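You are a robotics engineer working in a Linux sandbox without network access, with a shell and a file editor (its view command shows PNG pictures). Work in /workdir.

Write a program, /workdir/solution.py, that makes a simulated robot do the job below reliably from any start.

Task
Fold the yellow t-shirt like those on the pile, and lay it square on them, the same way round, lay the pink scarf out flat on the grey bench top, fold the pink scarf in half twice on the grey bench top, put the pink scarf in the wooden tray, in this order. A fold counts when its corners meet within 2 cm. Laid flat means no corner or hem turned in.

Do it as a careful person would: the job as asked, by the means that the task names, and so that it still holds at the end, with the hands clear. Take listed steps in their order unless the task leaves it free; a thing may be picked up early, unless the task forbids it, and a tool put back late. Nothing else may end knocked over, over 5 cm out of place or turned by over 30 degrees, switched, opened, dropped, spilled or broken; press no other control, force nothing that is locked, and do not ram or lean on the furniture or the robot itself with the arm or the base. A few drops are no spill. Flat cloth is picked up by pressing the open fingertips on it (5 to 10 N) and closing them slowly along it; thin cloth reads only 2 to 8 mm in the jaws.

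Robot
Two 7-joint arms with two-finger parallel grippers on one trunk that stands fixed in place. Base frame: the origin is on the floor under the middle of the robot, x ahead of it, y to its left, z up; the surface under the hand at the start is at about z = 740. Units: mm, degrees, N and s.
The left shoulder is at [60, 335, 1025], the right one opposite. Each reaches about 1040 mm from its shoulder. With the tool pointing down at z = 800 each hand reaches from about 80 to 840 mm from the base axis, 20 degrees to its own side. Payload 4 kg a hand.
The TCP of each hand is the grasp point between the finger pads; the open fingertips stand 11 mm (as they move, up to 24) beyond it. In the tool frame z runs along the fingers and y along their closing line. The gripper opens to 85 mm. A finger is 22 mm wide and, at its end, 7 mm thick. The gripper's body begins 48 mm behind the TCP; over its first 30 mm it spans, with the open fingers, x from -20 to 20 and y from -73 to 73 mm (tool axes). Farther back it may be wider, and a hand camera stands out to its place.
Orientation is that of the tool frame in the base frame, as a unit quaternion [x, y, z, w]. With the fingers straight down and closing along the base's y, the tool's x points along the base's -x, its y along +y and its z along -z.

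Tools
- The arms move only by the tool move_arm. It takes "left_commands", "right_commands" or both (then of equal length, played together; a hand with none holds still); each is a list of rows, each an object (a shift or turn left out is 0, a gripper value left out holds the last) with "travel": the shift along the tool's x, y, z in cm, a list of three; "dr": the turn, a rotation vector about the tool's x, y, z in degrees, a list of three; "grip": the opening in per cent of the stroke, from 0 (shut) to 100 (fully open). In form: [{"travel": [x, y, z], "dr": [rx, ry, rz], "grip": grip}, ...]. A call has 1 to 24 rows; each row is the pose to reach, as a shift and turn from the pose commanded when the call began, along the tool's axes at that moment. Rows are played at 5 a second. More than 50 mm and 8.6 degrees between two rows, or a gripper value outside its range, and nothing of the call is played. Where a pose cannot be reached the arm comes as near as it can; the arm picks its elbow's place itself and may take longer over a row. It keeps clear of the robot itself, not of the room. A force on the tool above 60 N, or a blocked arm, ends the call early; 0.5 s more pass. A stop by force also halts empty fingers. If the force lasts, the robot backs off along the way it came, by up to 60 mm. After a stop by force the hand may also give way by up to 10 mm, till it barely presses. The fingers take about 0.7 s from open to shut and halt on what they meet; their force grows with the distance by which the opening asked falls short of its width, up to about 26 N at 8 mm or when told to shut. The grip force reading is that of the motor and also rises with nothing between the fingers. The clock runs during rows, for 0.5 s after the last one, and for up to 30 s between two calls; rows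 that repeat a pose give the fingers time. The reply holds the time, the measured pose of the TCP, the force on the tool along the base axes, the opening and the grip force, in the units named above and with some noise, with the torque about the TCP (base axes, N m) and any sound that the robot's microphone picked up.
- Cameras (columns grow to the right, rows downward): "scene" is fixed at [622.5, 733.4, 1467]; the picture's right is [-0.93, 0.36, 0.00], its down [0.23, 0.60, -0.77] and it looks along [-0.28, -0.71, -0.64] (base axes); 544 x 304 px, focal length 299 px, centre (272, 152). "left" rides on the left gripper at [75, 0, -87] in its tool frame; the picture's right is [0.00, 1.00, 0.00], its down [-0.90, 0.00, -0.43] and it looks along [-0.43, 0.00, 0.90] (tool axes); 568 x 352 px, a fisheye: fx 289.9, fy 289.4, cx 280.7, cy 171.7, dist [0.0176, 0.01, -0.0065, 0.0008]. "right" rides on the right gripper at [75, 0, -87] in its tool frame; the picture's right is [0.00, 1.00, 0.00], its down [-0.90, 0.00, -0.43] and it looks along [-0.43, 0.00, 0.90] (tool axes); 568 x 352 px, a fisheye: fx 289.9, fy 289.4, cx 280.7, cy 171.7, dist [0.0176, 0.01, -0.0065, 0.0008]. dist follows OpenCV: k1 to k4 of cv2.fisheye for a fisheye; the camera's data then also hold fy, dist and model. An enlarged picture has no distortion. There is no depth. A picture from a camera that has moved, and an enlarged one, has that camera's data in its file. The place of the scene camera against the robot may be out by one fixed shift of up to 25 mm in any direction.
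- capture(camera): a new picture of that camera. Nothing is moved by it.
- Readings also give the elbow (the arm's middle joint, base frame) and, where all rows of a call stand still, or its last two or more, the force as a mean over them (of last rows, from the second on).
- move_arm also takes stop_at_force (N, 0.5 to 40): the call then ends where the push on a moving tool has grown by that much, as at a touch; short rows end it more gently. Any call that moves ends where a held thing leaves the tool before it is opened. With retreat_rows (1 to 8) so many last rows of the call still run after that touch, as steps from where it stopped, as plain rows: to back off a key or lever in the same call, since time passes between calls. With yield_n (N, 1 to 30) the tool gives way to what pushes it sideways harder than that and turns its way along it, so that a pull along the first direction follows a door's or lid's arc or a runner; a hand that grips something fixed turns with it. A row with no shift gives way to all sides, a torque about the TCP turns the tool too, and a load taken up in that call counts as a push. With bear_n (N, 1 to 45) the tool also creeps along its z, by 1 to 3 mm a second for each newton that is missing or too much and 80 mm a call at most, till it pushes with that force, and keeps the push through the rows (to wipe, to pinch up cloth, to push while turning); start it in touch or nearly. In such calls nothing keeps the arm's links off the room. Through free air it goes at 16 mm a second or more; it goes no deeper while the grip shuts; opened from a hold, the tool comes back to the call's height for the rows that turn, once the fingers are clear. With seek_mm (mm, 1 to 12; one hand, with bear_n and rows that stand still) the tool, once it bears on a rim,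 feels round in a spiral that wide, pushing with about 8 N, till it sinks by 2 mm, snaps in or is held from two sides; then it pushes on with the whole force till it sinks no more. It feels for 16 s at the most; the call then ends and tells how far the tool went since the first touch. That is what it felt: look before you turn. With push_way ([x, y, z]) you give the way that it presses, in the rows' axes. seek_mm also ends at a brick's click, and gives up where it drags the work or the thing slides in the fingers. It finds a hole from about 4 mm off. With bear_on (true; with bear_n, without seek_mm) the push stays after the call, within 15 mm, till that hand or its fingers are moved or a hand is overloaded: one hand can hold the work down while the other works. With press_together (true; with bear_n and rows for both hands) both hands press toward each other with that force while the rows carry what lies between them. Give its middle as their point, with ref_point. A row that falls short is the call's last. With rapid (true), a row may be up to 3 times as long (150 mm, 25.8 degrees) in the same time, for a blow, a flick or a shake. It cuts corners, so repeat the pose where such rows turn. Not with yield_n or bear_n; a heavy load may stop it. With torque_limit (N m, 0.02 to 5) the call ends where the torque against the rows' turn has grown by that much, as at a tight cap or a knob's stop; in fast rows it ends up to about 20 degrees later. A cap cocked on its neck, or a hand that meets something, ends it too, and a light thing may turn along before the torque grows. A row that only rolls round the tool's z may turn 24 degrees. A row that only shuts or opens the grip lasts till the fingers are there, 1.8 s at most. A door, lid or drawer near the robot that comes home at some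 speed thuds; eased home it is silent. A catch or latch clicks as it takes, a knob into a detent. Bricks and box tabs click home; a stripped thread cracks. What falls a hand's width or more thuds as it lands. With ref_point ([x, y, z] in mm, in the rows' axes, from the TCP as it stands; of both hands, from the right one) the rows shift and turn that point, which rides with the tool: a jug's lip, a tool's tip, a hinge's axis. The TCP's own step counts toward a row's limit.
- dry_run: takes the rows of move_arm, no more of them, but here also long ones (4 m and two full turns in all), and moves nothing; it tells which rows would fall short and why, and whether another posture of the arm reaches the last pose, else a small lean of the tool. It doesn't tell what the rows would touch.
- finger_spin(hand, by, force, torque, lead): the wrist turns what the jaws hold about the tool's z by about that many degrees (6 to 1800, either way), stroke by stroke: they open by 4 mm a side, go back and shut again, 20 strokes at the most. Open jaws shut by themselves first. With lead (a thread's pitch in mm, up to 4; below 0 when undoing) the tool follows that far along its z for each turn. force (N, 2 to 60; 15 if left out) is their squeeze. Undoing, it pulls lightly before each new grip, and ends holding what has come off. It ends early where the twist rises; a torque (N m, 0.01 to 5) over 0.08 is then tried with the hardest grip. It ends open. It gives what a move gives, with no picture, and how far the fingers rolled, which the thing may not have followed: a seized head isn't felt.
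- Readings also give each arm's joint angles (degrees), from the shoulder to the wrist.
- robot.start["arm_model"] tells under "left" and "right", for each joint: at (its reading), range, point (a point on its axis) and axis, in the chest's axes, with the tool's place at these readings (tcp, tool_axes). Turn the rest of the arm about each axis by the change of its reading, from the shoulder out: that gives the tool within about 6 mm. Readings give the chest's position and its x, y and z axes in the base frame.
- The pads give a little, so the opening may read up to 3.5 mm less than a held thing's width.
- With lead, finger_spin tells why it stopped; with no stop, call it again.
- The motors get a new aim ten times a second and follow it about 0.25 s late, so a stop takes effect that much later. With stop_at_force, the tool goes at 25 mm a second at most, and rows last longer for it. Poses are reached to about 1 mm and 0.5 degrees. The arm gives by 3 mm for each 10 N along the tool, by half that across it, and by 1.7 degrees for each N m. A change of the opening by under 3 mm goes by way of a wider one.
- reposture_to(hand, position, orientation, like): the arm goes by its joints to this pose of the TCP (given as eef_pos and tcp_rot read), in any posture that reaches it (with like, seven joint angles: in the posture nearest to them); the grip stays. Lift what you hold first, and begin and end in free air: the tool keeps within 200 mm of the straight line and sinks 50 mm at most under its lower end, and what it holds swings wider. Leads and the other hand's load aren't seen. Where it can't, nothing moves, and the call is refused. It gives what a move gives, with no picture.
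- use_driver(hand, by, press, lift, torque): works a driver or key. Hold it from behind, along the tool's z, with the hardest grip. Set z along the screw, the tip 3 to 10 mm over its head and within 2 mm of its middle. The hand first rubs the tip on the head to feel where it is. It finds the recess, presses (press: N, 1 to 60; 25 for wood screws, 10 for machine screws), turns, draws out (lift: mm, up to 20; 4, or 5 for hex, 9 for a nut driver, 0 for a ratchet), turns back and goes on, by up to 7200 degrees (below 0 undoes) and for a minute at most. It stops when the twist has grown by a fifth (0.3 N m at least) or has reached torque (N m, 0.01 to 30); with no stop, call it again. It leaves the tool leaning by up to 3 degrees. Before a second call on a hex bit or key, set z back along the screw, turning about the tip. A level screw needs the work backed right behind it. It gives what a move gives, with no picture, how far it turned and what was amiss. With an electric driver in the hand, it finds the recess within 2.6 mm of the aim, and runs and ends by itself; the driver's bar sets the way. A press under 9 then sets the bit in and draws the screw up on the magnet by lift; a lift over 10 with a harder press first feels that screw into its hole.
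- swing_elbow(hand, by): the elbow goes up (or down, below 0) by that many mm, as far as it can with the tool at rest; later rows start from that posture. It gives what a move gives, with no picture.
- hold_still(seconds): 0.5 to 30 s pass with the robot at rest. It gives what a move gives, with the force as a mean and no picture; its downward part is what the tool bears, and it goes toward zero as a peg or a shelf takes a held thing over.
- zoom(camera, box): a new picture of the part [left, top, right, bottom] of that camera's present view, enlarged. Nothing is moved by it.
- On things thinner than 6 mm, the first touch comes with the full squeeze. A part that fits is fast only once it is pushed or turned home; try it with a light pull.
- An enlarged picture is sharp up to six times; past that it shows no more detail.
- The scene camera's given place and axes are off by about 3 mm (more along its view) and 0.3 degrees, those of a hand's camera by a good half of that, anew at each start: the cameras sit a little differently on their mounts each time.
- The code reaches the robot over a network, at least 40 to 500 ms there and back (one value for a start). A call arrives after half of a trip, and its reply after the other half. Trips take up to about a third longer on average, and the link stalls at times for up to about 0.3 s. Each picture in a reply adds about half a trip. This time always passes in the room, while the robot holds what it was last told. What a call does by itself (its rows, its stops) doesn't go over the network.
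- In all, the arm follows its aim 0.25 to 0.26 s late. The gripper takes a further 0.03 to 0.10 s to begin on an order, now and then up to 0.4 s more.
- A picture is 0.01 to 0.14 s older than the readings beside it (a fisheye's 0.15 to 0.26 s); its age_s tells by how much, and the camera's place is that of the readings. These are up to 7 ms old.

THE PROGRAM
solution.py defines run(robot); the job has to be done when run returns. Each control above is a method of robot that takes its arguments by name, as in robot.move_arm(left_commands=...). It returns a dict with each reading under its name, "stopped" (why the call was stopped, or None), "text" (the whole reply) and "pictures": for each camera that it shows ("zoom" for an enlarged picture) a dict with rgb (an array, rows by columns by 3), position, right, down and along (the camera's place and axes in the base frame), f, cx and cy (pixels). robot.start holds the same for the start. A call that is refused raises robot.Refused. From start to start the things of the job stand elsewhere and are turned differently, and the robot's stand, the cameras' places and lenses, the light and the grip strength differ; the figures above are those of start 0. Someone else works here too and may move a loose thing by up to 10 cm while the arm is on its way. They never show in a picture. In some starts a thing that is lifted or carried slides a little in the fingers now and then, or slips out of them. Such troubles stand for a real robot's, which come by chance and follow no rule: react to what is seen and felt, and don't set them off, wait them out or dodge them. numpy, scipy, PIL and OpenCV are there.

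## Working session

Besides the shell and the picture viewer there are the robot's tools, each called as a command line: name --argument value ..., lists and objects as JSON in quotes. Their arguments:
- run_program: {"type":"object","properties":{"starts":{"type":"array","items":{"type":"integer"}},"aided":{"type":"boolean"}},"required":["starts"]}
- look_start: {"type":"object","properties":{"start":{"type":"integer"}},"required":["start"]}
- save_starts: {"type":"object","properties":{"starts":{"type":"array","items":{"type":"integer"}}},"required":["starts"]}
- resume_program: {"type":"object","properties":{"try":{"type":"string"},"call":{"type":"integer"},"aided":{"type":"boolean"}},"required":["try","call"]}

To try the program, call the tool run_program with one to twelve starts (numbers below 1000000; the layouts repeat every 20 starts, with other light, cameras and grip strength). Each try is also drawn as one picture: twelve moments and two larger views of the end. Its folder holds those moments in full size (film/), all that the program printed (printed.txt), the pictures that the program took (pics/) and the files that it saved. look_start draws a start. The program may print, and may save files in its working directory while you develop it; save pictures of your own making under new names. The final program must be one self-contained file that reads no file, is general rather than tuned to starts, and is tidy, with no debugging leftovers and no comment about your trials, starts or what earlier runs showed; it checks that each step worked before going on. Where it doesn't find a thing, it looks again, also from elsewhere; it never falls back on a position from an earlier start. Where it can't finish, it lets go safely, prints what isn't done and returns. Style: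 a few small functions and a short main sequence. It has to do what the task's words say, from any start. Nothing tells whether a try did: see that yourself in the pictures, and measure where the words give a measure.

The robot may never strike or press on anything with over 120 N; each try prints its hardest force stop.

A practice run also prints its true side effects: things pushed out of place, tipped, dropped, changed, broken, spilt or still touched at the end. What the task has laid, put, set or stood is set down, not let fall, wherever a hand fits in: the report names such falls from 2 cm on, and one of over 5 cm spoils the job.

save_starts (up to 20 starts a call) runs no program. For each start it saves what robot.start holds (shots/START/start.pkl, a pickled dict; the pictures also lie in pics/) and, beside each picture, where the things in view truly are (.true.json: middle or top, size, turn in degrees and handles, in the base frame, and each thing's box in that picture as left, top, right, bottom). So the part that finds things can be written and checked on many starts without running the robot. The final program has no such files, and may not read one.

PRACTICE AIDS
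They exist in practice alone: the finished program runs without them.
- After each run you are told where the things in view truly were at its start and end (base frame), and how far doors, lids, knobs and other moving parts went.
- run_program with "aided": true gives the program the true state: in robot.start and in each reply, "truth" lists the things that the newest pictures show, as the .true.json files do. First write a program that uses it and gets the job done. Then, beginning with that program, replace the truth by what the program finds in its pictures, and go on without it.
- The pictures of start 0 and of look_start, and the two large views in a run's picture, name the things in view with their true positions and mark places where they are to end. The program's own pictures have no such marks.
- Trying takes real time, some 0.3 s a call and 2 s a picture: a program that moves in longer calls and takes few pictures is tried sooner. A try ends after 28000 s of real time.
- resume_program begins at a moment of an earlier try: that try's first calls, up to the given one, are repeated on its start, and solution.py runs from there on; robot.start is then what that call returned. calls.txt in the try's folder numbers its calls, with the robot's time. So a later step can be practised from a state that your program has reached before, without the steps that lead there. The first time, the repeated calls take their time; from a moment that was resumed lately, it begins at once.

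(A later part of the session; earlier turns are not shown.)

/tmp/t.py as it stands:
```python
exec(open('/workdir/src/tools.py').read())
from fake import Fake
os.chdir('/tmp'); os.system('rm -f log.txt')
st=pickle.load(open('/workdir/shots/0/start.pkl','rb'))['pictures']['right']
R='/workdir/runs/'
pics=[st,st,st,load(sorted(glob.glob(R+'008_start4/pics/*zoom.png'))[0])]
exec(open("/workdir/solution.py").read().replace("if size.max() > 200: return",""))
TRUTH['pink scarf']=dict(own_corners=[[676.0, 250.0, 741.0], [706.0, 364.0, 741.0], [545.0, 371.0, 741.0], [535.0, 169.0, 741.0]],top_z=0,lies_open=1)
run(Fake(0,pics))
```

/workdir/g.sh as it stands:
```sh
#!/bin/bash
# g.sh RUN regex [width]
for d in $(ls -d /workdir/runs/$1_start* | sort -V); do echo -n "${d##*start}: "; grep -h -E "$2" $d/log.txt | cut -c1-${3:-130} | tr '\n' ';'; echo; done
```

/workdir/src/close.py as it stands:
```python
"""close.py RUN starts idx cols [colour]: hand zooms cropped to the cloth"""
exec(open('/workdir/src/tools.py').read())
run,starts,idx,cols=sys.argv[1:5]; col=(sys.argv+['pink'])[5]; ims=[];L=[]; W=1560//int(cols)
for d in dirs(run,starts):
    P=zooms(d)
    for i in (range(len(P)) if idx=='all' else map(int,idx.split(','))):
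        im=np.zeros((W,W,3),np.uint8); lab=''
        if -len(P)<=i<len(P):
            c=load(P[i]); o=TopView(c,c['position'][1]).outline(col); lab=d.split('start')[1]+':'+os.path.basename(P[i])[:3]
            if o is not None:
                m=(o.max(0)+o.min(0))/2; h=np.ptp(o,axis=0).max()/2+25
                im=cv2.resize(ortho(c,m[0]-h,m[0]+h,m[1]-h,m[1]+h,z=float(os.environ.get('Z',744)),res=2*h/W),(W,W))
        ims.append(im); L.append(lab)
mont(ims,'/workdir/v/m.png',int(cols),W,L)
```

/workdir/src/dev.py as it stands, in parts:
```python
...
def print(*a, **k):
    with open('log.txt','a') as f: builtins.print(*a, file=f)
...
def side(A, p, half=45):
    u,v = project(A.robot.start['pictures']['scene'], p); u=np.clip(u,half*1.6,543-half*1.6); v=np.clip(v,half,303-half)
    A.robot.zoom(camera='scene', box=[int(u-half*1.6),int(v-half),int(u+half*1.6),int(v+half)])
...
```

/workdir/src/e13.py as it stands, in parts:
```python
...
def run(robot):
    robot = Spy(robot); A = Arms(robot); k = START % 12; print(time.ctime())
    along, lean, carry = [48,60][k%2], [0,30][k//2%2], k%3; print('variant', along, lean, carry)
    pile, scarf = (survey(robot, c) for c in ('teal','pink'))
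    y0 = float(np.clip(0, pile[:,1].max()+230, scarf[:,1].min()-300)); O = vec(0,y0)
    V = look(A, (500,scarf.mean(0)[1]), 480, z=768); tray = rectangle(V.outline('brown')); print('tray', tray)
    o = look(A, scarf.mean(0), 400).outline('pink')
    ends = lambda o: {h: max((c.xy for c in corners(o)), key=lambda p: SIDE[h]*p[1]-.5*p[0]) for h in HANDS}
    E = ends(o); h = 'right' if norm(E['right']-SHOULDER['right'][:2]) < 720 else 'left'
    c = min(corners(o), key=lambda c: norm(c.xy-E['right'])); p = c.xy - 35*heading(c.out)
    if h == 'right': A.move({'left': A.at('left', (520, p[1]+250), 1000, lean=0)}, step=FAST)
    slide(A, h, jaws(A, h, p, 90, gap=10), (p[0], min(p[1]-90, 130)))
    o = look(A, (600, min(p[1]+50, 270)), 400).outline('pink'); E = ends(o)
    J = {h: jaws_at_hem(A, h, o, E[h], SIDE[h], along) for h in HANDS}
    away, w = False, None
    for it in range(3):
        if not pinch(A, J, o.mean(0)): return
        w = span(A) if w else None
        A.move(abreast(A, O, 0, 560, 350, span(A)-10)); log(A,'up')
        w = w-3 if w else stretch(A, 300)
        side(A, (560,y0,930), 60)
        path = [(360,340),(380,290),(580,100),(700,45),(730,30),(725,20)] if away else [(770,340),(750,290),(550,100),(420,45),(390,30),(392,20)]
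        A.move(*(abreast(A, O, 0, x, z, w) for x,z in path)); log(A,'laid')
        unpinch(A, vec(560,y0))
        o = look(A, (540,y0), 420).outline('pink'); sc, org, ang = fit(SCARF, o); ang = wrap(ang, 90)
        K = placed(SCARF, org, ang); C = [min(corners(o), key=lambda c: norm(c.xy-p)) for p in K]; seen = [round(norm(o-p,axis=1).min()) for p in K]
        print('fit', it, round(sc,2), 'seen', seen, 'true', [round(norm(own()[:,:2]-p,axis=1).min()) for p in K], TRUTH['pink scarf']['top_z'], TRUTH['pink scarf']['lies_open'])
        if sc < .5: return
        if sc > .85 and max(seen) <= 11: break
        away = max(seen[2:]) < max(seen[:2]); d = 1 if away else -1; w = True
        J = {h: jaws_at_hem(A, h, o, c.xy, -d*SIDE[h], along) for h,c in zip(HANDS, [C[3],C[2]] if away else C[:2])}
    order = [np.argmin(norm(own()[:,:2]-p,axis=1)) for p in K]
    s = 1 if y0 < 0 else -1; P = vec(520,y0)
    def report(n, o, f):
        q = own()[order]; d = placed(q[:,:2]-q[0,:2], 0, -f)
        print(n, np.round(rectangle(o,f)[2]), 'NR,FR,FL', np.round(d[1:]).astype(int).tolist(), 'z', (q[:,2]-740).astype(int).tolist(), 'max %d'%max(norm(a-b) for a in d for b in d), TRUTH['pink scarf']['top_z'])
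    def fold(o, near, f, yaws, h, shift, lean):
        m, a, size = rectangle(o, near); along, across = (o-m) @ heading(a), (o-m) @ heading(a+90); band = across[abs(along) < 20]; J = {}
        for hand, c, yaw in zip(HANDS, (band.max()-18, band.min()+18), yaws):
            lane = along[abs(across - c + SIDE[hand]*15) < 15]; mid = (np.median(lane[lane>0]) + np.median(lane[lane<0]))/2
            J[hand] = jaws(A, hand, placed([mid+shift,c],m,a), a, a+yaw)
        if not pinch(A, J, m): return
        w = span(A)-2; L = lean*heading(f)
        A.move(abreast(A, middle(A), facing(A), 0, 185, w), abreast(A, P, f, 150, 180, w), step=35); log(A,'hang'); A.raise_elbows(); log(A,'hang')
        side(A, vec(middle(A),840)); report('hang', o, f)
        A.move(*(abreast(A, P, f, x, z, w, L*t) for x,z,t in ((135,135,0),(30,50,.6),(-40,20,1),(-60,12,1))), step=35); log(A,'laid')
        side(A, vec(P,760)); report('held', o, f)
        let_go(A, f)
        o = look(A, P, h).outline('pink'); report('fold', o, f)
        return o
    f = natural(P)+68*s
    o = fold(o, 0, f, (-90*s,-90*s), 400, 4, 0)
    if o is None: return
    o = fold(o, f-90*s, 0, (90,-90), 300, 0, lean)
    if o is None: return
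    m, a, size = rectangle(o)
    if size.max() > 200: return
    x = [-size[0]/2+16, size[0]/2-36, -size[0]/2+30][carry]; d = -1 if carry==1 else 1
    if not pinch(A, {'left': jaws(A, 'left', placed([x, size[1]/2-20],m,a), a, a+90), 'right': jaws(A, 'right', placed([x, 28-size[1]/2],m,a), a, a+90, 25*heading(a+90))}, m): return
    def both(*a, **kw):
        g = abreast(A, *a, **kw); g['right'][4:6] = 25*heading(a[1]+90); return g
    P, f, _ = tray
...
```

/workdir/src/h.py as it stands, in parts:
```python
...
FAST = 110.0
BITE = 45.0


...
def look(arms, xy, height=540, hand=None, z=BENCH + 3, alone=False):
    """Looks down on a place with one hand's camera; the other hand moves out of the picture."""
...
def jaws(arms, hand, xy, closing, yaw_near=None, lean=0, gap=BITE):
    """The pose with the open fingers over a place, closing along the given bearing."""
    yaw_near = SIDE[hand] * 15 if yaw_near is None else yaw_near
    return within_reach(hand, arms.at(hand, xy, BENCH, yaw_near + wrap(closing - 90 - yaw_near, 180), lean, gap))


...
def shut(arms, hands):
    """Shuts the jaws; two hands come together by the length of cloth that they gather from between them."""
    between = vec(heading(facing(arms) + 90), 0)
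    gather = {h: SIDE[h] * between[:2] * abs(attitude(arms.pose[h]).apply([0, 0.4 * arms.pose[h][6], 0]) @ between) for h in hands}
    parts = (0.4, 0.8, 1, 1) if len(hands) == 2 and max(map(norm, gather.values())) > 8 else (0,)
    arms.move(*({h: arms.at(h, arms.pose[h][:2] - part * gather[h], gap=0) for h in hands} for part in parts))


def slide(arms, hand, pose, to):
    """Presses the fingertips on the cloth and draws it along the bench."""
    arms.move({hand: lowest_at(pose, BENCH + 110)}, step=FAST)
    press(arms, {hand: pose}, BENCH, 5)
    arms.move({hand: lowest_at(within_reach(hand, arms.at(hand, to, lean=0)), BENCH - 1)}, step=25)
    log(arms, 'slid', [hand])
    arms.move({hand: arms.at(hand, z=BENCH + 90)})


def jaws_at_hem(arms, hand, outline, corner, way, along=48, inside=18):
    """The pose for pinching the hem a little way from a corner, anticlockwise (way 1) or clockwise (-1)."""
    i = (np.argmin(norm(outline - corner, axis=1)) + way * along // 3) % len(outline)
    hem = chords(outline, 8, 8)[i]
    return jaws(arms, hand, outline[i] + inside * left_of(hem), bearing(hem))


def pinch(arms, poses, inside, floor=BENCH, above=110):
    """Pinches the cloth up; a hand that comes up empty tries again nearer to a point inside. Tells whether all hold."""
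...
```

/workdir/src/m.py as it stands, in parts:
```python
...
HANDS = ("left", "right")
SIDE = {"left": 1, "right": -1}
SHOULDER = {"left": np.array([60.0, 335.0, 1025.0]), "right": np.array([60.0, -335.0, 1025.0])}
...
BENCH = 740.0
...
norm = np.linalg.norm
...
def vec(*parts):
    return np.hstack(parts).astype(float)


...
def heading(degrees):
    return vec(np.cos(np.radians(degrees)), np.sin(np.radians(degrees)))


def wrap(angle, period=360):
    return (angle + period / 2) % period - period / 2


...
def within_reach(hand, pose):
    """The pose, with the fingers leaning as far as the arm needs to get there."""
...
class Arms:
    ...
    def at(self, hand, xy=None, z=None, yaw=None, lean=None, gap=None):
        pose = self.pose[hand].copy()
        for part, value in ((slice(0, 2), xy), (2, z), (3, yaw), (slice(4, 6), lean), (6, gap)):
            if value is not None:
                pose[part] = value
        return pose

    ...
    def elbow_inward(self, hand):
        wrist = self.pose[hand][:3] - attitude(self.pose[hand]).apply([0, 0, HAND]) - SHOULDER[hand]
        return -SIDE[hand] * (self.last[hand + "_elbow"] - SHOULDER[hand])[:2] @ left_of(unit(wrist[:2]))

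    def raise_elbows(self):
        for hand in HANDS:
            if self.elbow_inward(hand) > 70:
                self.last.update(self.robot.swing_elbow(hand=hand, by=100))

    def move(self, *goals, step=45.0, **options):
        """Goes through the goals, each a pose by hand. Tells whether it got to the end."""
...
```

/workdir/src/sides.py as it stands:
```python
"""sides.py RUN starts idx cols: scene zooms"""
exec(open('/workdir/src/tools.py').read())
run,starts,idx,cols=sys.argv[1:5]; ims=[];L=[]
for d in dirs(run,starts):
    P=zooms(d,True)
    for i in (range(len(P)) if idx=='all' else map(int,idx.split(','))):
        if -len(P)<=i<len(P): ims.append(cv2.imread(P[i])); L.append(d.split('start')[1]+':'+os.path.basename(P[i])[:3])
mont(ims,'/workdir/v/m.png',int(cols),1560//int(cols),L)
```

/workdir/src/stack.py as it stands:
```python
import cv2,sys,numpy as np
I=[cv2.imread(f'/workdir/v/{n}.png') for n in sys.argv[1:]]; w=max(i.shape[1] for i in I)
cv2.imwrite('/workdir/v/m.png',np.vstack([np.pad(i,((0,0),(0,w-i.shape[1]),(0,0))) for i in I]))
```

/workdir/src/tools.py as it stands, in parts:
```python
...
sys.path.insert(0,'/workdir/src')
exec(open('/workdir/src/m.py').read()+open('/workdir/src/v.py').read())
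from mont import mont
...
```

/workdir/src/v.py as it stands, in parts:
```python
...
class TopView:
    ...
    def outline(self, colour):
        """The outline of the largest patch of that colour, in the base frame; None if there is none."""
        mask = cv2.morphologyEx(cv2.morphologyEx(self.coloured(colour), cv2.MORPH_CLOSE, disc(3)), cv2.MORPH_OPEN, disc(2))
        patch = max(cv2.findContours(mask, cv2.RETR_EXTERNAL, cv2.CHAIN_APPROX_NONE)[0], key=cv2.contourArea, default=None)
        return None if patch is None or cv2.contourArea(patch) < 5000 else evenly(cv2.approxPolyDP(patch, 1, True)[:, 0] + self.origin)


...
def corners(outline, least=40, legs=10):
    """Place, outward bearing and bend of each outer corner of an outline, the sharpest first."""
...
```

View /workdir/v/m.png

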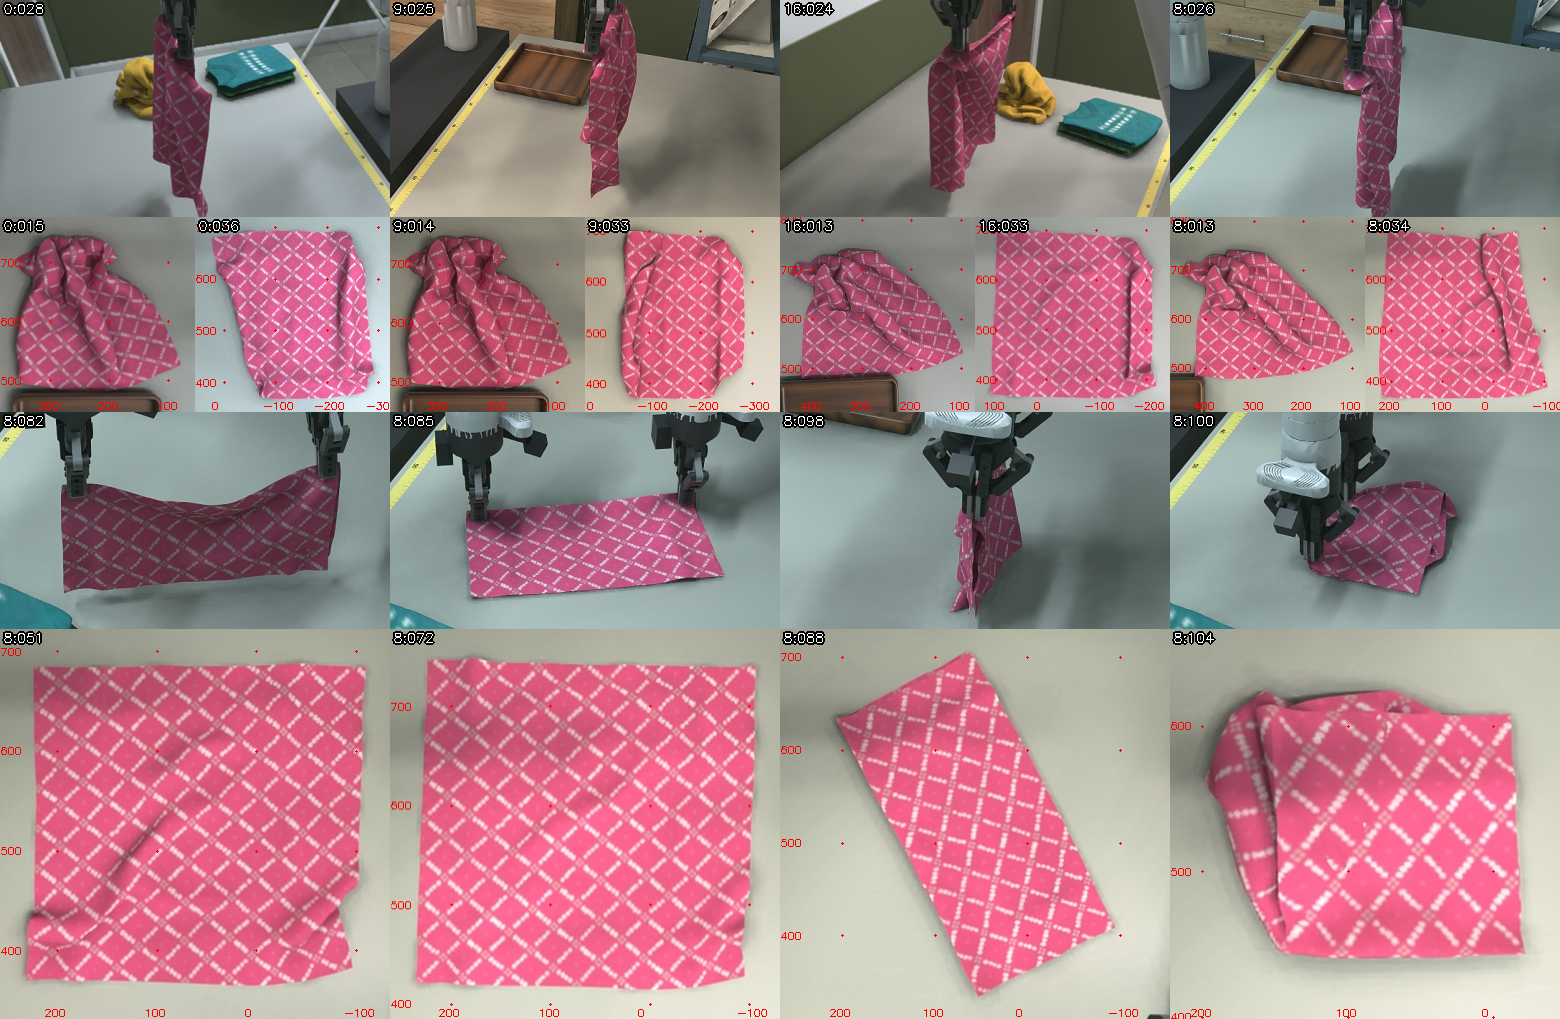

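```bash
cd /workdir
python3 - <<'E'
p='/workdir/src/m.py'; s=open(p).read()
s=s.replace("by=100))","by=float(self.elbow_inward(hand) ** 2 / 520)))").replace("> 70:","> 80:")
open(p,'w').write(s)
p='/workdir/src/h.py'; s=open(p).read()
s=s.replace('''    parts = (0.4, 0.8, 1, 1) if len(hands) == 2 and max(map(norm, gather.values())) > 8 else (0,)
    arms.move(*({h: arms.at(h, arms.pose[h][:2] - part * gather[h], gap=0) for h in hands} for part in parts))
''','''    if SLOW: return arms.move({h: arms.at(h, gap=0) for h in hands})
    arms.move(*({h: arms.at(h, arms.pose[h][:2] - (len(hands) - 1) * min(part, 1) * gather[h], arms.pose[h][2] + part * (1+6*(arms.pose[h][6]/85)**3), gap=0) for h in hands} for part in (0.4, 0.8, 1.2, 1.6)))
''').replace("BITE = 45.0","BITE = 45.0\nSLOW = False")
s=s.replace("def slide(arms, hand, pose, to):","def slide(arms, hand, pose, to, turn=0):").replace("arms.at(hand, to, lean=0)","arms.at(hand, to, yaw=pose[3] + turn, lean=0)")
s=s.replace('''    return within_reach(hand, arms.at(hand, xy, BENCH, yaw_near + wrap(closing - 90 - yaw_near, 180), lean, gap))''','''    pose = arms.at(hand, xy, BENCH, yaw_near + wrap(closing - 90 - yaw_near, 180), lean, gap)
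    level = heading(pose[3]) * np.sign(heading(pose[3]) @ (xy - SHOULDER[hand][:2]))
    for _ in range(35):
        if norm(within_reach(hand, pose) - pose) > 0:
            pose[4:6] += level
    return within_reach(hand, pose)''')
open(p,'w').write(s)
s=open('/workdir/src/e13.py').read()
s=s.replace("along, lean, carry = [48,60][k%2], [0,30][k//2%2], k%3; print('variant', along, lean, carry)",
 "global SLOW; seq, along, gap2, slow, carry = k%2, [38,45][k//2%2], [60,75][k//4%2], k>=6, k%3; lean = 0; print('variant', 'WS'[seq], along, gap2, slow, carry)")
a=s.index("    E = ends(o); h ="); b=s.index("    away, w = False")
s=s[:a]+'''    E = ends(o); h = 'right' if norm(E['right']-SHOULDER['right'][:2]) < (790 if seq else 720) else 'left'
    c = min(corners(o), key=lambda c: norm(c.xy-E['right'])); p = c.xy - 46*heading(c.out); to = (p[0]+15, min(p[1]-230, 110))
    if h == 'right': A.move({'left': A.at('left', (520, p[1]+250), 1000, lean=0)}, step=FAST)
    if seq and h == 'right':
        if not pinch(A, {h: jaws_at_hem(A, h, o, E[h], -1, along)}, o.mean(0)): return
        A.move({h: A.at(h, z=BENCH+25)}, {h: A.at(h, to, BENCH+25, 0, 0)}, step=25)
        o = look(A, (600, to[1]+250), 400, 'left', alone=True).outline('pink'); E = ends(o)
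        A.move({h: A.at(h, vec(to)+[0,35])})
        J = {'left': jaws_at_hem(A, 'left', o, E['left'], 1, along)}
    else:
        slide(A, h, jaws(A, h, p, c.out+90, -SIDE[h]*70, gap=45), to, -15)
        o = look(A, (600, to[1]+130), 400).outline('pink'); E = ends(o)
        J = {h: jaws_at_hem(A, h, o, E[h], SIDE[h], along) for h in HANDS}
'''+s[b:]
s=s.replace("max(seen) <= 11","max(seen) <= 14")
s=s.replace("    order = [np","    else: return\n    order = [np")
s=s.replace("def fold(o, near, f, yaws, h, shift, lean):","def fold(o, near, f, yaws, h, shift, lean, gap=45, ins=(18,18)):").replace("(band.max()-18, band.min()+18)","(band.max()-ins[0], band.min()+ins[1])").replace("a, a+yaw)","a, a+yaw, gap=gap)")
s=s.replace("o = fold(o, f-90*s, 0, (90,-90), 300, 0, lean)","SLOW = slow; o = fold(o, f-90*s, 0, (90,-90), 300, 0, lean, gap2, (28,16)[::s])").replace("400, 4, 0)","400, 7, 0)")
s=s.replace("        side(A, (560,y0,930), 60)\n","")
open('/workdir/src/e14.py','w').write(s)
E
./b.sh e14.py; python3 /tmp/t.py; tail -2 /tmp/log.txt; mkdir -p /tmp/start1; sed "s#os.chdir('/tmp')#os.chdir('/tmp/start1')#" /tmp/t.py > /tmp/t1.py; python3 /tmp/t1.py; sed -n 6,14p /tmp/start1/log.txt | cut -c1-150;  grep -A14 '^fold' runs/015_start5/log.txt | grep -e ^shut -e ^lift | cut -c1-150
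```

```text
   pic 60 zoom right
fit 2 0.86 seen [45, 14, 1, 0] true [242, 444, 386, 102] 0 1
press     2/9.8 | r [530, 208, 737, 30, 1, 0] e0 F[0, 0, 7] w45.0 el-101 q145
shut      2/11.3 | r [530, 208, 740, 30, 1, 0] e0 F[0, 0, 7] w3.0 el-101 q145
lift      2/12.6 | r [530, 208, 800, 30, 2, 1] e0 F[0, 0, 7] w3.0 el-101 q145
   pic 13 zoom left
press     2/22.4 | l [545, 374, 736, -27, 0, 0] e0 F[0, 0, 7] w45.0 el8 q147
shut      2/23.9 | l [545, 374, 739, -27, 0, 0] e0 F[0, 0, 7] w3.0 el8 q147
lift      2/25.2 | l [545, 374, 800, -27, 0, 0] e0 F[0, 0, 7] w3.0 el8 q147
up        2/28.1 | l [560, 24, 1090, -29, 0, 0] e0 F[0, 0, 7] w3.0 el-60 q147 | r [560, -322, 1090, -2, 0, 0] e0 F[0, 0, 7] w3.0 el-25 q145
taut 300  2/29.4 | l [560, 1, 1090, -29, 1, -1] e0 F[0, 0, 7] w3.0 el-63 q147 | r [560, -299, 1090, -2, 0, 0] e0 F[0, 0, 7] w3.0 el-30 q145
shut      610/190.4 | l [595, -40, 742, 56, 0, 0] e6 F[-1, 0, 6] w2.1 | r [526, -147, 742, -124, 0, 0] e6 F[-2, 2, 12] w2.3
lift      618/191.6 | l [595, -38, 801, 56, 0, 0] e1 F[0, 1, 0] w2.1 | r [526, -147, 800, -124, 0, 0] e3 F[0, 0, 1] w2.1
shut      739/215.6 | l [466, -103, 742, 98, 0, 0] e7 F[0, 0, 12] w3.6 | r [488, -230, 746, 98, -3, 25] e9 F[1, 0, 13] w6.0
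lift      750/216.8 | l [463, -101, 798, 98, 0, 0] e3 F[1, -1, -1] w2.8 | r [485, -231, 799, 98, -3, 24] e4 F[0, 1, 0] w2.4
```

run_program --starts '[0,1,2,3,16,5,6,19,8,9,10,11]' --aided true

```text
start 0: the program ran to its end; ended at 133 s after 65 calls; force stops 0; side effects: none; picture: runs/017_start0/film.png
truly, at the start (base frame, mm): yellow t-shirt middle [621.0, -576.0, 774.0], its own corners (two of the hem, then the upper outer ends) [[559.0, -574.0, 742.0], [615.0, -575.0, 741.0], [656.0, -672.0, 741.0], [567.0, -494.0, 741.0]], the middle of its top edge [706.0, -592.0, 745.0], 20% lying open; pink scarf middle [643.0, 284.0, 757.0], its own corners [[676.0, 250.0, 741.0], [706.0, 363.0, 741.0], [545.0, 371.0, 741.0], [535.0, 169.0, 741.0]], 37% lying open; grey bench top top [598.0, -160.0, 740.0], turned 90.0 degrees; wooden tray top [363.0, 240.0, 746.0], turned -90.0 degrees; wooden tray middle [363.0, 240.0, 754.0], turned -90.0 degrees
truly, at the end (base frame, mm): yellow t-shirt middle [621.0, -576.0, 774.0], its own corners (two of the hem, then the upper outer ends) [[559.0, -574.0, 742.0], [615.0, -575.0, 741.0], [656.0, -672.0, 741.0], [567.0, -494.0, 741.0]], the middle of its top edge [706.0, -592.0, 745.0], 20% lying open; pink scarf middle [361.0, 236.0, 749.0], its own corners [[457.0, 303.0, 752.0], [437.0, 311.0, 747.0], [452.0, 296.0, 747.0], [454.0, 300.0, 748.0]], 26% lying open; grey bench top top [598.0, -160.0, 740.0], turned 90.0 degrees; wooden tray top [363.0, 240.0, 746.0], turned -90.0 degrees; wooden tray middle [363.0, 240.0, 754.0], turned -90.0 degrees

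start 1: the program ran to its end; ended at 104 s after 60 calls; force stops 0; side effects: none; picture: runs/017_start1/film.png
truly, at the start (base frame, mm): yellow t-shirt middle [621.0, -576.0, 774.0], its own corners (two of the hem, then the upper outer ends) [[559.0, -574.0, 742.0], [615.0, -575.0, 741.0], [656.0, -672.0, 741.0], [567.0, -494.0, 741.0]], the middle of its top edge [706.0, -592.0, 745.0], 20% lying open; pink scarf middle [643.0, 284.0, 757.0], its own corners [[676.0, 250.0, 741.0], [706.0, 363.0, 741.0], [545.0, 371.0, 741.0], [535.0, 169.0, 741.0]], 37% lying open; grey bench top top [598.0, -160.0, 740.0], turned 90.0 degrees; wooden tray top [363.0, 240.0, 746.0], turned -90.0 degrees; wooden tray middle [363.0, 240.0, 754.0], turned -90.0 degrees
truly, at the end (base frame, mm): yellow t-shirt middle [621.0, -576.0, 774.0], its own corners (two of the hem, then the upper outer ends) [[559.0, -574.0, 742.0], [615.0, -575.0, 741.0], [656.0, -672.0, 741.0], [567.0, -494.0, 741.0]], the middle of its top edge [706.0, -592.0, 745.0], 20% lying open; pink scarf middle [525.0, -175.0, 743.0], its own corners [[641.0, -255.0, 741.0], [703.0, -35.0, 741.0], [376.0, -3.0, 743.0], [376.0, -297.0, 741.0]], 82% lying open; grey bench top top [598.0, -160.0, 740.0], turned 90.0 degrees; wooden tray top [361.0, 240.0, 746.0], turned -90.0 degrees; wooden tray middle [361.0, 240.0, 754.0], turned -90.0 degrees

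start 2: the program ran to its end; ended at 96 s after 52 calls; force stops 0; side effects: none; picture: runs/017_start2/film.png
truly, at the start (base frame, mm): yellow t-shirt middle [615.0, -684.0, 774.0], its own corners (two of the hem, then the upper outer ends) [[677.0, -686.0, 742.0], [621.0, -685.0, 741.0], [580.0, -588.0, 741.0], [669.0, -766.0, 741.0]], the middle of its top edge [530.0, -668.0, 745.0], 20% lying open; pink scarf middle [643.0, 184.0, 757.0], its own corners [[676.0, 150.0, 741.0], [706.0, 263.0, 741.0], [545.0, 271.0, 741.0], [535.0, 69.0, 741.0]], 37% lying open; grey bench top top [598.0, -260.0, 740.0], turned 90.0 degrees; wooden tray top [364.0, 122.0, 746.0], turned -90.0 degrees; wooden tray middle [364.0, 122.0, 754.0], turned -90.0 degrees; folded teal t-shirt middle [362.0, -697.0, 771.0], turned -87.0 degrees; folded green t-shirt middle [373.0, -692.0, 750.0], turned -90.0 degrees
truly, at the end (base frame, mm): yellow t-shirt middle [615.0, -684.0, 774.0], its own corners (two of the hem, then the upper outer ends) [[677.0, -686.0, 742.0], [621.0, -685.0, 741.0], [580.0, -588.0, 741.0], [669.0, -766.0, 741.0]], the middle of its top edge [530.0, -668.0, 745.0], 20% lying open; pink scarf middle [587.0, -282.0, 742.0], its own corners [[710.0, -358.0, 741.0], [757.0, -135.0, 741.0], [428.0, -117.0, 744.0], [457.0, -354.0, 741.0]], 82% lying open; grey bench top top [598.0, -260.0, 740.0], turned 90.0 degrees; wooden tray top [364.0, 122.0, 746.0], turned -90.0 degrees; wooden tray middle [364.0, 122.0, 754.0], turned -90.0 degrees

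start 3: the program ran to its end; ended at 116 s after 61 calls; force stops 0; side effects: none; picture: runs/017_start3/film.png
truly, at the start (base frame, mm): yellow t-shirt middle [622.0, -576.0, 774.0], its own corners (two of the hem, then the upper outer ends) [[559.0, -574.0, 742.0], [615.0, -574.0, 741.0], [656.0, -672.0, 741.0], [568.0, -494.0, 741.0]], the middle of its top edge [706.0, -592.0, 745.0], 20% lying open; pink scarf middle [643.0, 284.0, 757.0], its own corners [[676.0, 250.0, 741.0], [706.0, 364.0, 741.0], [545.0, 371.0, 741.0], [535.0, 169.0, 741.0]], 37% lying open; grey bench top top [598.0, -160.0, 740.0], turned 90.0 degrees; wooden tray top [363.0, 240.0, 746.0], turned -90.0 degrees; wooden tray middle [363.0, 240.0, 754.0], turned -90.0 degrees
truly, at the end (base frame, mm): yellow t-shirt middle [622.0, -576.0, 774.0], its own corners (two of the hem, then the upper outer ends) [[559.0, -574.0, 742.0], [615.0, -574.0, 741.0], [656.0, -672.0, 741.0], [568.0, -494.0, 741.0]], the middle of its top edge [706.0, -592.0, 745.0], 20% lying open; pink scarf middle [593.0, -180.0, 744.0], its own corners [[709.0, -274.0, 741.0], [708.0, 1.0, 741.0], [448.0, -46.0, 750.0], [458.0, -315.0, 743.0]], 75% lying open; grey bench top top [598.0, -160.0, 740.0], turned 90.0 degrees; wooden tray top [363.0, 240.0, 746.0], turned -90.0 degrees; wooden tray middle [363.0, 240.0, 754.0], turned -90.0 degrees

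start 16: the program ran to its end; ended at 96 s after 56 calls; force stops 0; side effects: none; picture: runs/017_start16/film.png
truly, at the start (base frame, mm): yellow t-shirt middle [621.0, -476.0, 774.0], its own corners (two of the hem, then the upper outer ends) [[559.0, -474.0, 742.0], [615.0, -475.0, 741.0], [656.0, -572.0, 741.0], [567.0, -394.0, 741.0]], the middle of its top edge [706.0, -492.0, 745.0], 20% lying open; pink scarf middle [643.0, 384.0, 757.0], its own corners [[676.0, 350.0, 741.0], [706.0, 463.0, 741.0], [545.0, 471.0, 741.0], [535.0, 269.0, 741.0]], 37% lying open; grey bench top top [598.0, -60.0, 740.0], turned 90.0 degrees; wooden tray top [361.0, 345.0, 746.0], turned -87.0 degrees; wooden tray middle [361.0, 345.0, 754.0], turned -87.0 degrees; folded teal t-shirt middle [371.0, -437.0, 771.0], turned -101.0 degrees; folded green t-shirt middle [381.0, -438.0, 750.0], turned -104.0 degrees
truly, at the end (base frame, mm): yellow t-shirt middle [621.0, -476.0, 774.0], its own corners (two of the hem, then the upper outer ends) [[559.0, -474.0, 742.0], [615.0, -475.0, 741.0], [656.0, -572.0, 741.0], [567.0, -394.0, 741.0]], the middle of its top edge [706.0, -492.0, 745.0], 20% lying open; pink scarf middle [535.0, -54.0, 743.0], its own corners [[655.0, -153.0, 741.0], [702.0, 98.0, 741.0], [377.0, 112.0, 744.0], [387.0, -215.0, 741.0]], 87% lying open; grey bench top top [598.0, -60.0, 740.0], turned 90.0 degrees; wooden tray top [361.0, 345.0, 746.0], turned -87.0 degrees; wooden tray middle [361.0, 345.0, 754.0], turned -87.0 degrees

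start 5: the program ran to its end; ended at 104 s after 58 calls; force stops 0; side effects: none; picture: runs/017_start5/film.png
truly, at the start (base frame, mm): yellow t-shirt middle [622.0, -576.0, 774.0], its own corners (two of the hem, then the upper outer ends) [[559.0, -574.0, 742.0], [615.0, -574.0, 741.0], [656.0, -672.0, 741.0], [568.0, -494.0, 741.0]], the middle of its top edge [706.0, -592.0, 745.0], 20% lying open; pink scarf middle [643.0, 284.0, 757.0], its own corners [[676.0, 250.0, 741.0], [706.0, 364.0, 741.0], [545.0, 371.0, 741.0], [535.0, 169.0, 741.0]], 37% lying open; grey bench top top [598.0, -160.0, 740.0], turned 90.0 degrees; wooden tray top [363.0, 240.0, 746.0], turned -90.0 degrees; wooden tray middle [363.0, 240.0, 754.0], turned -90.0 degrees
truly, at the end (base frame, mm): yellow t-shirt middle [622.0, -576.0, 774.0], its own corners (two of the hem, then the upper outer ends) [[559.0, -574.0, 742.0], [615.0, -574.0, 741.0], [656.0, -672.0, 741.0], [568.0, -494.0, 741.0]], the middle of its top edge [706.0, -592.0, 745.0], 20% lying open; pink scarf middle [530.0, -163.0, 742.0], its own corners [[651.0, -255.0, 741.0], [698.0, -5.0, 741.0], [369.0, -5.0, 742.0], [375.0, -307.0, 741.0]], 86% lying open; grey bench top top [598.0, -160.0, 740.0], turned 90.0 degrees; wooden tray top [362.0, 240.0, 746.0], turned -90.0 degrees; wooden tray middle [362.0, 240.0, 754.0], turned -90.0 degrees

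start 6: the program ran to its end; ended at 162 s after 81 calls; force stops 0; side effects: scarf is still touched; picture: runs/017_start6/film.png
truly, at the start (base frame, mm): yellow t-shirt middle [621.0, -576.0, 774.0], its own corners (two of the hem, then the upper outer ends) [[559.0, -574.0, 742.0], [615.0, -575.0, 741.0], [656.0, -672.0, 741.0], [567.0, -494.0, 741.0]], the middle of its top edge [706.0, -592.0, 745.0], 20% lying open; pink scarf middle [643.0, 284.0, 757.0], its own corners [[676.0, 250.0, 741.0], [706.0, 363.0, 741.0], [545.0, 371.0, 741.0], [535.0, 169.0, 741.0]], 37% lying open; grey bench top top [598.0, -160.0, 740.0], turned 90.0 degrees; wooden tray top [363.0, 240.0, 746.0], turned -90.0 degrees; wooden tray middle [363.0, 240.0, 754.0], turned -90.0 degrees; folded teal t-shirt middle [365.0, -584.0, 771.0], turned -79.0 degrees; folded green t-shirt middle [375.0, -571.0, 750.0], turned -81.0 degrees
truly, at the end (base frame, mm): yellow t-shirt middle [621.0, -576.0, 774.0], its own corners (two of the hem, then the upper outer ends) [[559.0, -574.0, 742.0], [615.0, -575.0, 741.0], [656.0, -672.0, 741.0], [567.0, -494.0, 741.0]], the middle of its top edge [706.0, -592.0, 745.0], 20% lying open; pink scarf middle [469.0, -130.0, 754.0], its own corners [[534.0, -43.0, 752.0], [466.0, -25.0, 741.0], [531.0, -36.0, 741.0], [532.0, -46.0, 749.0]], 24% lying open; grey bench top top [598.0, -160.0, 740.0], turned 90.0 degrees; wooden tray top [363.0, 240.0, 746.0], turned -90.0 degrees; wooden tray middle [363.0, 240.0, 754.0], turned -90.0 degrees; folded green t-shirt middle [375.0, -571.0, 750.0], turned -81.0 degrees; folded teal t-shirt middle [365.0, -584.0, 771.0], turned -79.0 degrees

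start 19: the program ran to its end; ended at 126 s after 55 calls; force stops 0; side effects: none; picture: runs/017_start19/film.png
truly, at the start (base frame, mm): yellow t-shirt middle [621.0, -476.0, 774.0], its own corners (two of the hem, then the upper outer ends) [[559.0, -474.0, 742.0], [615.0, -475.0, 741.0], [656.0, -572.0, 741.0], [567.0, -394.0, 741.0]], the middle of its top edge [706.0, -492.0, 745.0], 20% lying open; pink scarf middle [643.0, 384.0, 757.0], its own corners [[676.0, 350.0, 741.0], [706.0, 463.0, 741.0], [545.0, 471.0, 741.0], [535.0, 269.0, 741.0]], 37% lying open; grey bench top top [598.0, -60.0, 740.0], turned 90.0 degrees; wooden tray top [363.0, 339.0, 746.0], turned -92.0 degrees; wooden tray middle [363.0, 339.0, 754.0], turned -92.0 degrees
truly, at the end (base frame, mm): yellow t-shirt middle [621.0, -476.0, 774.0], its own corners (two of the hem, then the upper outer ends) [[559.0, -474.0, 742.0], [615.0, -475.0, 741.0], [656.0, -572.0, 741.0], [567.0, -394.0, 741.0]], the middle of its top edge [706.0, -492.0, 745.0], 20% lying open; pink scarf middle [587.0, -67.0, 744.0], its own corners [[705.0, -111.0, 741.0], [754.0, 87.0, 742.0], [495.0, 57.0, 741.0], [424.0, -184.0, 741.0]], 77% lying open; grey bench top top [598.0, -60.0, 740.0], turned 90.0 degrees; wooden tray top [363.0, 339.0, 746.0], turned -92.0 degrees; wooden tray middle [363.0, 339.0, 754.0], turned -92.0 degrees

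start 8: the program ran to its end; ended at 112 s after 53 calls; force stops 0; side effects: none; picture: runs/017_start8/film.png
truly, at the start (base frame, mm): yellow t-shirt middle [615.0, -284.0, 774.0], its own corners (two of the hem, then the upper outer ends) [[677.0, -286.0, 742.0], [621.0, -285.0, 741.0], [580.0, -188.0, 741.0], [669.0, -366.0, 741.0]], the middle of its top edge [530.0, -268.0, 745.0], 20% lying open; pink scarf middle [643.0, 584.0, 757.0], its own corners [[676.0, 550.0, 741.0], [706.0, 663.0, 741.0], [545.0, 671.0, 741.0], [535.0, 469.0, 741.0]], 37% lying open; grey bench top top [598.0, 140.0, 740.0], turned 90.0 degrees; wooden tray top [361.0, 516.0, 746.0], turned -89.0 degrees; wooden tray middle [361.0, 516.0, 754.0], turned -89.0 degrees; folded teal t-shirt middle [367.0, -264.0, 771.0], turned -101.0 degrees
truly, at the end (base frame, mm): yellow t-shirt middle [615.0, -284.0, 774.0], its own corners (two of the hem, then the upper outer ends) [[677.0, -286.0, 742.0], [621.0, -285.0, 741.0], [580.0, -188.0, 741.0], [669.0, -366.0, 741.0]], the middle of its top edge [530.0, -268.0, 745.0], 20% lying open; pink scarf middle [593.0, 54.0, 743.0], its own corners [[707.0, -13.0, 741.0], [724.0, 206.0, 753.0], [427.0, 206.0, 742.0], [429.0, -54.0, 748.0]], 80% lying open; grey bench top top [598.0, 140.0, 740.0], turned 90.0 degrees; wooden tray top [361.0, 516.0, 746.0], turned -89.0 degrees; folded teal t-shirt middle [367.0, -264.0, 771.0], turned -101.0 degrees; folded green t-shirt middle [377.0, -267.0, 750.0], turned -103.0 degrees

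start 9: the program ran to its end; ended at 144 s after 73 calls; force stops 0; side effects: none; picture: runs/017_start9/film.png
truly, at the start (base frame, mm): yellow t-shirt middle [622.0, -576.0, 774.0], its own corners (two of the hem, then the upper outer ends) [[559.0, -574.0, 742.0], [615.0, -574.0, 741.0], [656.0, -672.0, 741.0], [568.0, -494.0, 741.0]], the middle of its top edge [706.0, -592.0, 745.0], 20% lying open; pink scarf middle [643.0, 284.0, 757.0], its own corners [[676.0, 250.0, 741.0], [706.0, 364.0, 741.0], [545.0, 371.0, 741.0], [535.0, 169.0, 741.0]], 37% lying open; grey bench top top [598.0, -160.0, 740.0], turned 90.0 degrees; wooden tray top [363.0, 240.0, 746.0], turned -90.0 degrees; wooden tray middle [363.0, 240.0, 754.0], turned -90.0 degrees
truly, at the end (base frame, mm): yellow t-shirt middle [622.0, -576.0, 774.0], its own corners (two of the hem, then the upper outer ends) [[559.0, -574.0, 742.0], [615.0, -574.0, 741.0], [656.0, -672.0, 741.0], [568.0, -494.0, 741.0]], the middle of its top edge [706.0, -592.0, 745.0], 20% lying open; pink scarf middle [378.0, 227.0, 756.0], its own corners [[438.0, 333.0, 747.0], [411.0, 280.0, 747.0], [476.0, 234.0, 758.0], [499.0, 247.0, 763.0]], 30% lying open; grey bench top top [598.0, -160.0, 740.0], turned 90.0 degrees; wooden tray top [363.0, 240.0, 746.0], turned -90.0 degrees; wooden tray middle [363.0, 240.0, 754.0], turned -90.0 degrees

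start 10: the program ran to its end; ended at 130 s after 68 calls; force stops 0; side effects: none; picture: runs/017_start10/film.png
truly, at the start (base frame, mm): yellow t-shirt middle [622.0, -576.0, 774.0], its own corners (two of the hem, then the upper outer ends) [[559.0, -574.0, 742.0], [615.0, -574.0, 741.0], [656.0, -672.0, 741.0], [568.0, -494.0, 741.0]], the middle of its top edge [706.0, -592.0, 745.0], 20% lying open; pink scarf middle [643.0, 284.0, 757.0], its own corners [[676.0, 250.0, 741.0], [706.0, 364.0, 741.0], [545.0, 371.0, 741.0], [535.0, 169.0, 741.0]], 37% lying open; grey bench top top [598.0, -160.0, 740.0], turned 90.0 degrees; wooden tray top [363.0, 240.0, 746.0], turned -90.0 degrees; wooden tray middle [363.0, 240.0, 754.0], turned -90.0 degrees
truly, at the end (base frame, mm): yellow t-shirt middle [622.0, -576.0, 774.0], its own corners (two of the hem, then the upper outer ends) [[559.0, -574.0, 742.0], [615.0, -574.0, 741.0], [656.0, -672.0, 741.0], [568.0, -494.0, 741.0]], the middle of its top edge [706.0, -592.0, 745.0], 20% lying open; pink scarf middle [528.0, -174.0, 750.0], its own corners [[615.0, -73.0, 744.0], [522.0, -100.0, 741.0], [606.0, -161.0, 741.0], [656.0, -218.0, 742.0]], 32% lying open; grey bench top top [598.0, -160.0, 740.0], turned 90.0 degrees; wooden tray top [363.0, 240.0, 746.0], turned -90.0 degrees; wooden tray middle [363.0, 240.0, 754.0], turned -90.0 degrees

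start 11: the program ran to its end; ended at 123 s after 61 calls; force stops 0; side effects: none; picture: runs/017_start11/film.png
truly, at the start (base frame, mm): yellow t-shirt middle [622.0, -576.0, 774.0], its own corners (two of the hem, then the upper outer ends) [[559.0, -574.0, 742.0], [615.0, -574.0, 741.0], [656.0, -672.0, 741.0], [568.0, -494.0, 741.0]], the middle of its top edge [706.0, -592.0, 745.0], 20% lying open; pink scarf middle [643.0, 284.0, 757.0], its own corners [[676.0, 250.0, 741.0], [706.0, 364.0, 741.0], [545.0, 371.0, 741.0], [535.0, 169.0, 741.0]], 37% lying open; grey bench top top [598.0, -160.0, 740.0], turned 90.0 degrees; wooden tray top [363.0, 240.0, 746.0], turned -90.0 degrees; wooden tray middle [363.0, 240.0, 754.0], turned -90.0 degrees
truly, at the end (base frame, mm): yellow t-shirt middle [622.0, -576.0, 774.0], its own corners (two of the hem, then the upper outer ends) [[559.0, -574.0, 742.0], [615.0, -574.0, 741.0], [656.0, -672.0, 741.0], [568.0, -494.0, 741.0]], the middle of its top edge [706.0, -592.0, 745.0], 20% lying open; pink scarf middle [588.0, -176.0, 743.0], its own corners [[704.0, -243.0, 741.0], [757.0, -29.0, 741.0], [433.0, -9.0, 744.0], [427.0, -300.0, 741.0]], 84% lying open; grey bench top top [598.0, -160.0, 740.0], turned 90.0 degrees; wooden tray top [362.0, 240.0, 746.0], turned -90.0 degrees; wooden tray middle [362.0, 240.0, 754.0], turned -90.0 degrees
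```

```bash
cd /workdir; ./g.sh 017 '^(variant|fit|fold|intray|RETRY)' | sed 's/NR,FR,FL//g'; grep -h '   !' runs/017_start*/log.txt | sed 's/[0-9.]\+/N/g' | cut -c1-150 | sort | uniq -c | sort -rn | head -5; python3 src/close.py 017 all 2,3 8
```

```text
0: variant W 38 60 False 0;fit 0 0.94 seen [3, 3, 2, 2] true [5, 6, 3, 7] 750.0 0.98;fold [171. 340.]  [[1, -333], [7, -339], [8, -3]] z [1, 1, 6, 1] max 338 757.0;fold [176. 174.]  [[-2, 15], [3, 19], [-23, 17]] z [1, 2, 7, 1] max 28 767.0;intray [180. 178.]  [[2, 4], [5, 7], [-15, 15]] z [7, 8, 12, 7] max 21 772.0;
1: variant S 38 60 False 1;fit 0 0.71 seen [6, 6, 43, 3] true [10, 18, 81, 1] 758.0 0.88;fit 1 0.7 seen [6, 18, 39, 5] true [10, 39, 81, 5] 762.0 0.88;fit 2 0.63 seen [1, 30, 51, 5] true [6, 37, 104, 5] 773.0 0.82;
2: variant W 45 60 False 2;fit 0 0.65 seen [5, 35, 48, 5] true [1, 68, 97, 5] 761.0 0.85;fit 1 0.66 seen [2, 52, 43, 3] true [4, 96, 86, 4] 761.0 0.85;fit 2 0.66 seen [1, 48, 54, 3] true [6, 100, 108, 3] 760.0 0.82;
3: variant S 45 60 False 0;fit 0 0.65 seen [4, 41, 42, 3] true [6, 52, 83, 4] 762.0 0.84;fit 1 0.64 seen [3, 68, 41, 2] true [4, 118, 80, 2] 761.0 0.82;RETRY ['right'];fit 2 0.5 seen [56, 15, 19, 39] true [60, 18, 59, 39] 764.0 0.75;
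5: variant S 38 75 False 2;fit 0 0.72 seen [5, 4, 47, 4] true [5, 3, 94, 1] 766.0 0.88;fit 1 0.7 seen [8, 8, 43, 2] true [6, 7, 85, 2] 761.0 0.88;fit 2 0.66 seen [5, 25, 42, 3] true [1, 24, 87, 3] 761.0 0.86;
6: variant W 45 75 True 0;fit 0 0.73 seen [4, 21, 3, 64] true [5, 33, 4, 125] 766.0 0.87;fit 1 0.89 seen [3, 14, 3, 1] true [4, 29, 9, 3] 753.0 0.97;fold [178. 360.]  [[16, -327], [-7, -360], [18, -23]] z [1, 13, 3, 1] max 359 759.0;fold [188. 198.]  [[-2, -10], [0, -7], [-48, 26]] z [1, 10, 12, 2] max 58 759.0;RETRY ['left'];RETRY ['left'];RETRY ['left'];
8: variant W 38 60 True 2;fit 0 0.8 seen [5, 17, 44, 2] true [6, 30, 85, 3] 763.0 0.92;fit 1 0.65 seen [3, 64, 41, 2] true [3, 97, 78, 3] 765.0 0.83;fit 2 0.57 seen [7, 34, 64, 16] true [6, 60, 107, 26] 761.0 0.8;
9: variant S 38 60 True 0;fit 0 0.93 seen [1, 7, 2, 3] true [3, 10, 10, 1] 754.0 0.97;fold [154. 336.]  [[17, -326], [42, -332], [42, 2]] z [1, 1, 1, 1] max 335 768.0;fold [178. 176.]  [[-17, 30], [13, 68], [-37, 23]] z [5, 1, 1, 1] max 69 765.0;intray [227. 190.]  [[23, 13], [-38, 99], [-65, 46]] z [18, 23, 7, 7] max 106 778.0;
10: variant W 45 60 True 1;fit 0 0.8 seen [6, 9, 30, 6] true [4, 10, 60, 3] 771.0 0.91;fit 1 0.95 seen [2, 6, 1, 4] true [5, 8, 7, 3] 751.0 0.98;fold [169. 341.]  [[8, -339], [13, -344], [12, -7]] z [1, 1, 2, 1] max 343 759.0;fold [227. 219.]  [[50, -57], [9, 88], [-84, 61]] z [1, 2, 4, 1] max 178 779.0;
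11: variant S 45 60 True 2;fit 0 0.65 seen [1, 38, 47, 3] true [3, 47, 77, 4] 772.0 0.84;fit 1 0.65 seen [1, 47, 44, 1] true [4, 54, 86, 4] 773.0 0.84;RETRY ['left'];fit 2 0.67 seen [2, 26, 57, 6] true [3, 32, 110, 9] 759.0 0.84;
16: variant W 38 75 False 1;fit 0 0.79 seen [1, 25, 42, 4] true [3, 28, 91, 2] 766.0 0.89;fit 1 0.72 seen [2, 16, 40, 5] true [3, 16, 84, 3] 764.0 0.88;fit 2 0.69 seen [1, 19, 37, 4] true [3, 18, 83, 2] 763.0 0.87;
19: variant S 45 75 True 1;fit 0 0.65 seen [19, 22, 0, 59] true [22, 37, 1, 122] 765.0 0.81;fit 1 0.65 seen [2, 51, 39, 2] true [1, 89, 82, 2] 770.0 0.86;fit 2 0.53 seen [50, 23, 65, 0] true [76, 46, 134, 1] 766.0 0.77;
      3    ! N left hand out of reach, approached as far as the arm can: row N (row N: the arm would meet the other arm; short by N mm and N degrees)
      2    ! N stopped in row N (left hand): the held thing left the tool; the commanded pose is now the measured one
      1    ! N right hand out of reach, approached as far as the arm can: row N (row N: the arm would meet the other arm; short by N mm and N degrees)
```

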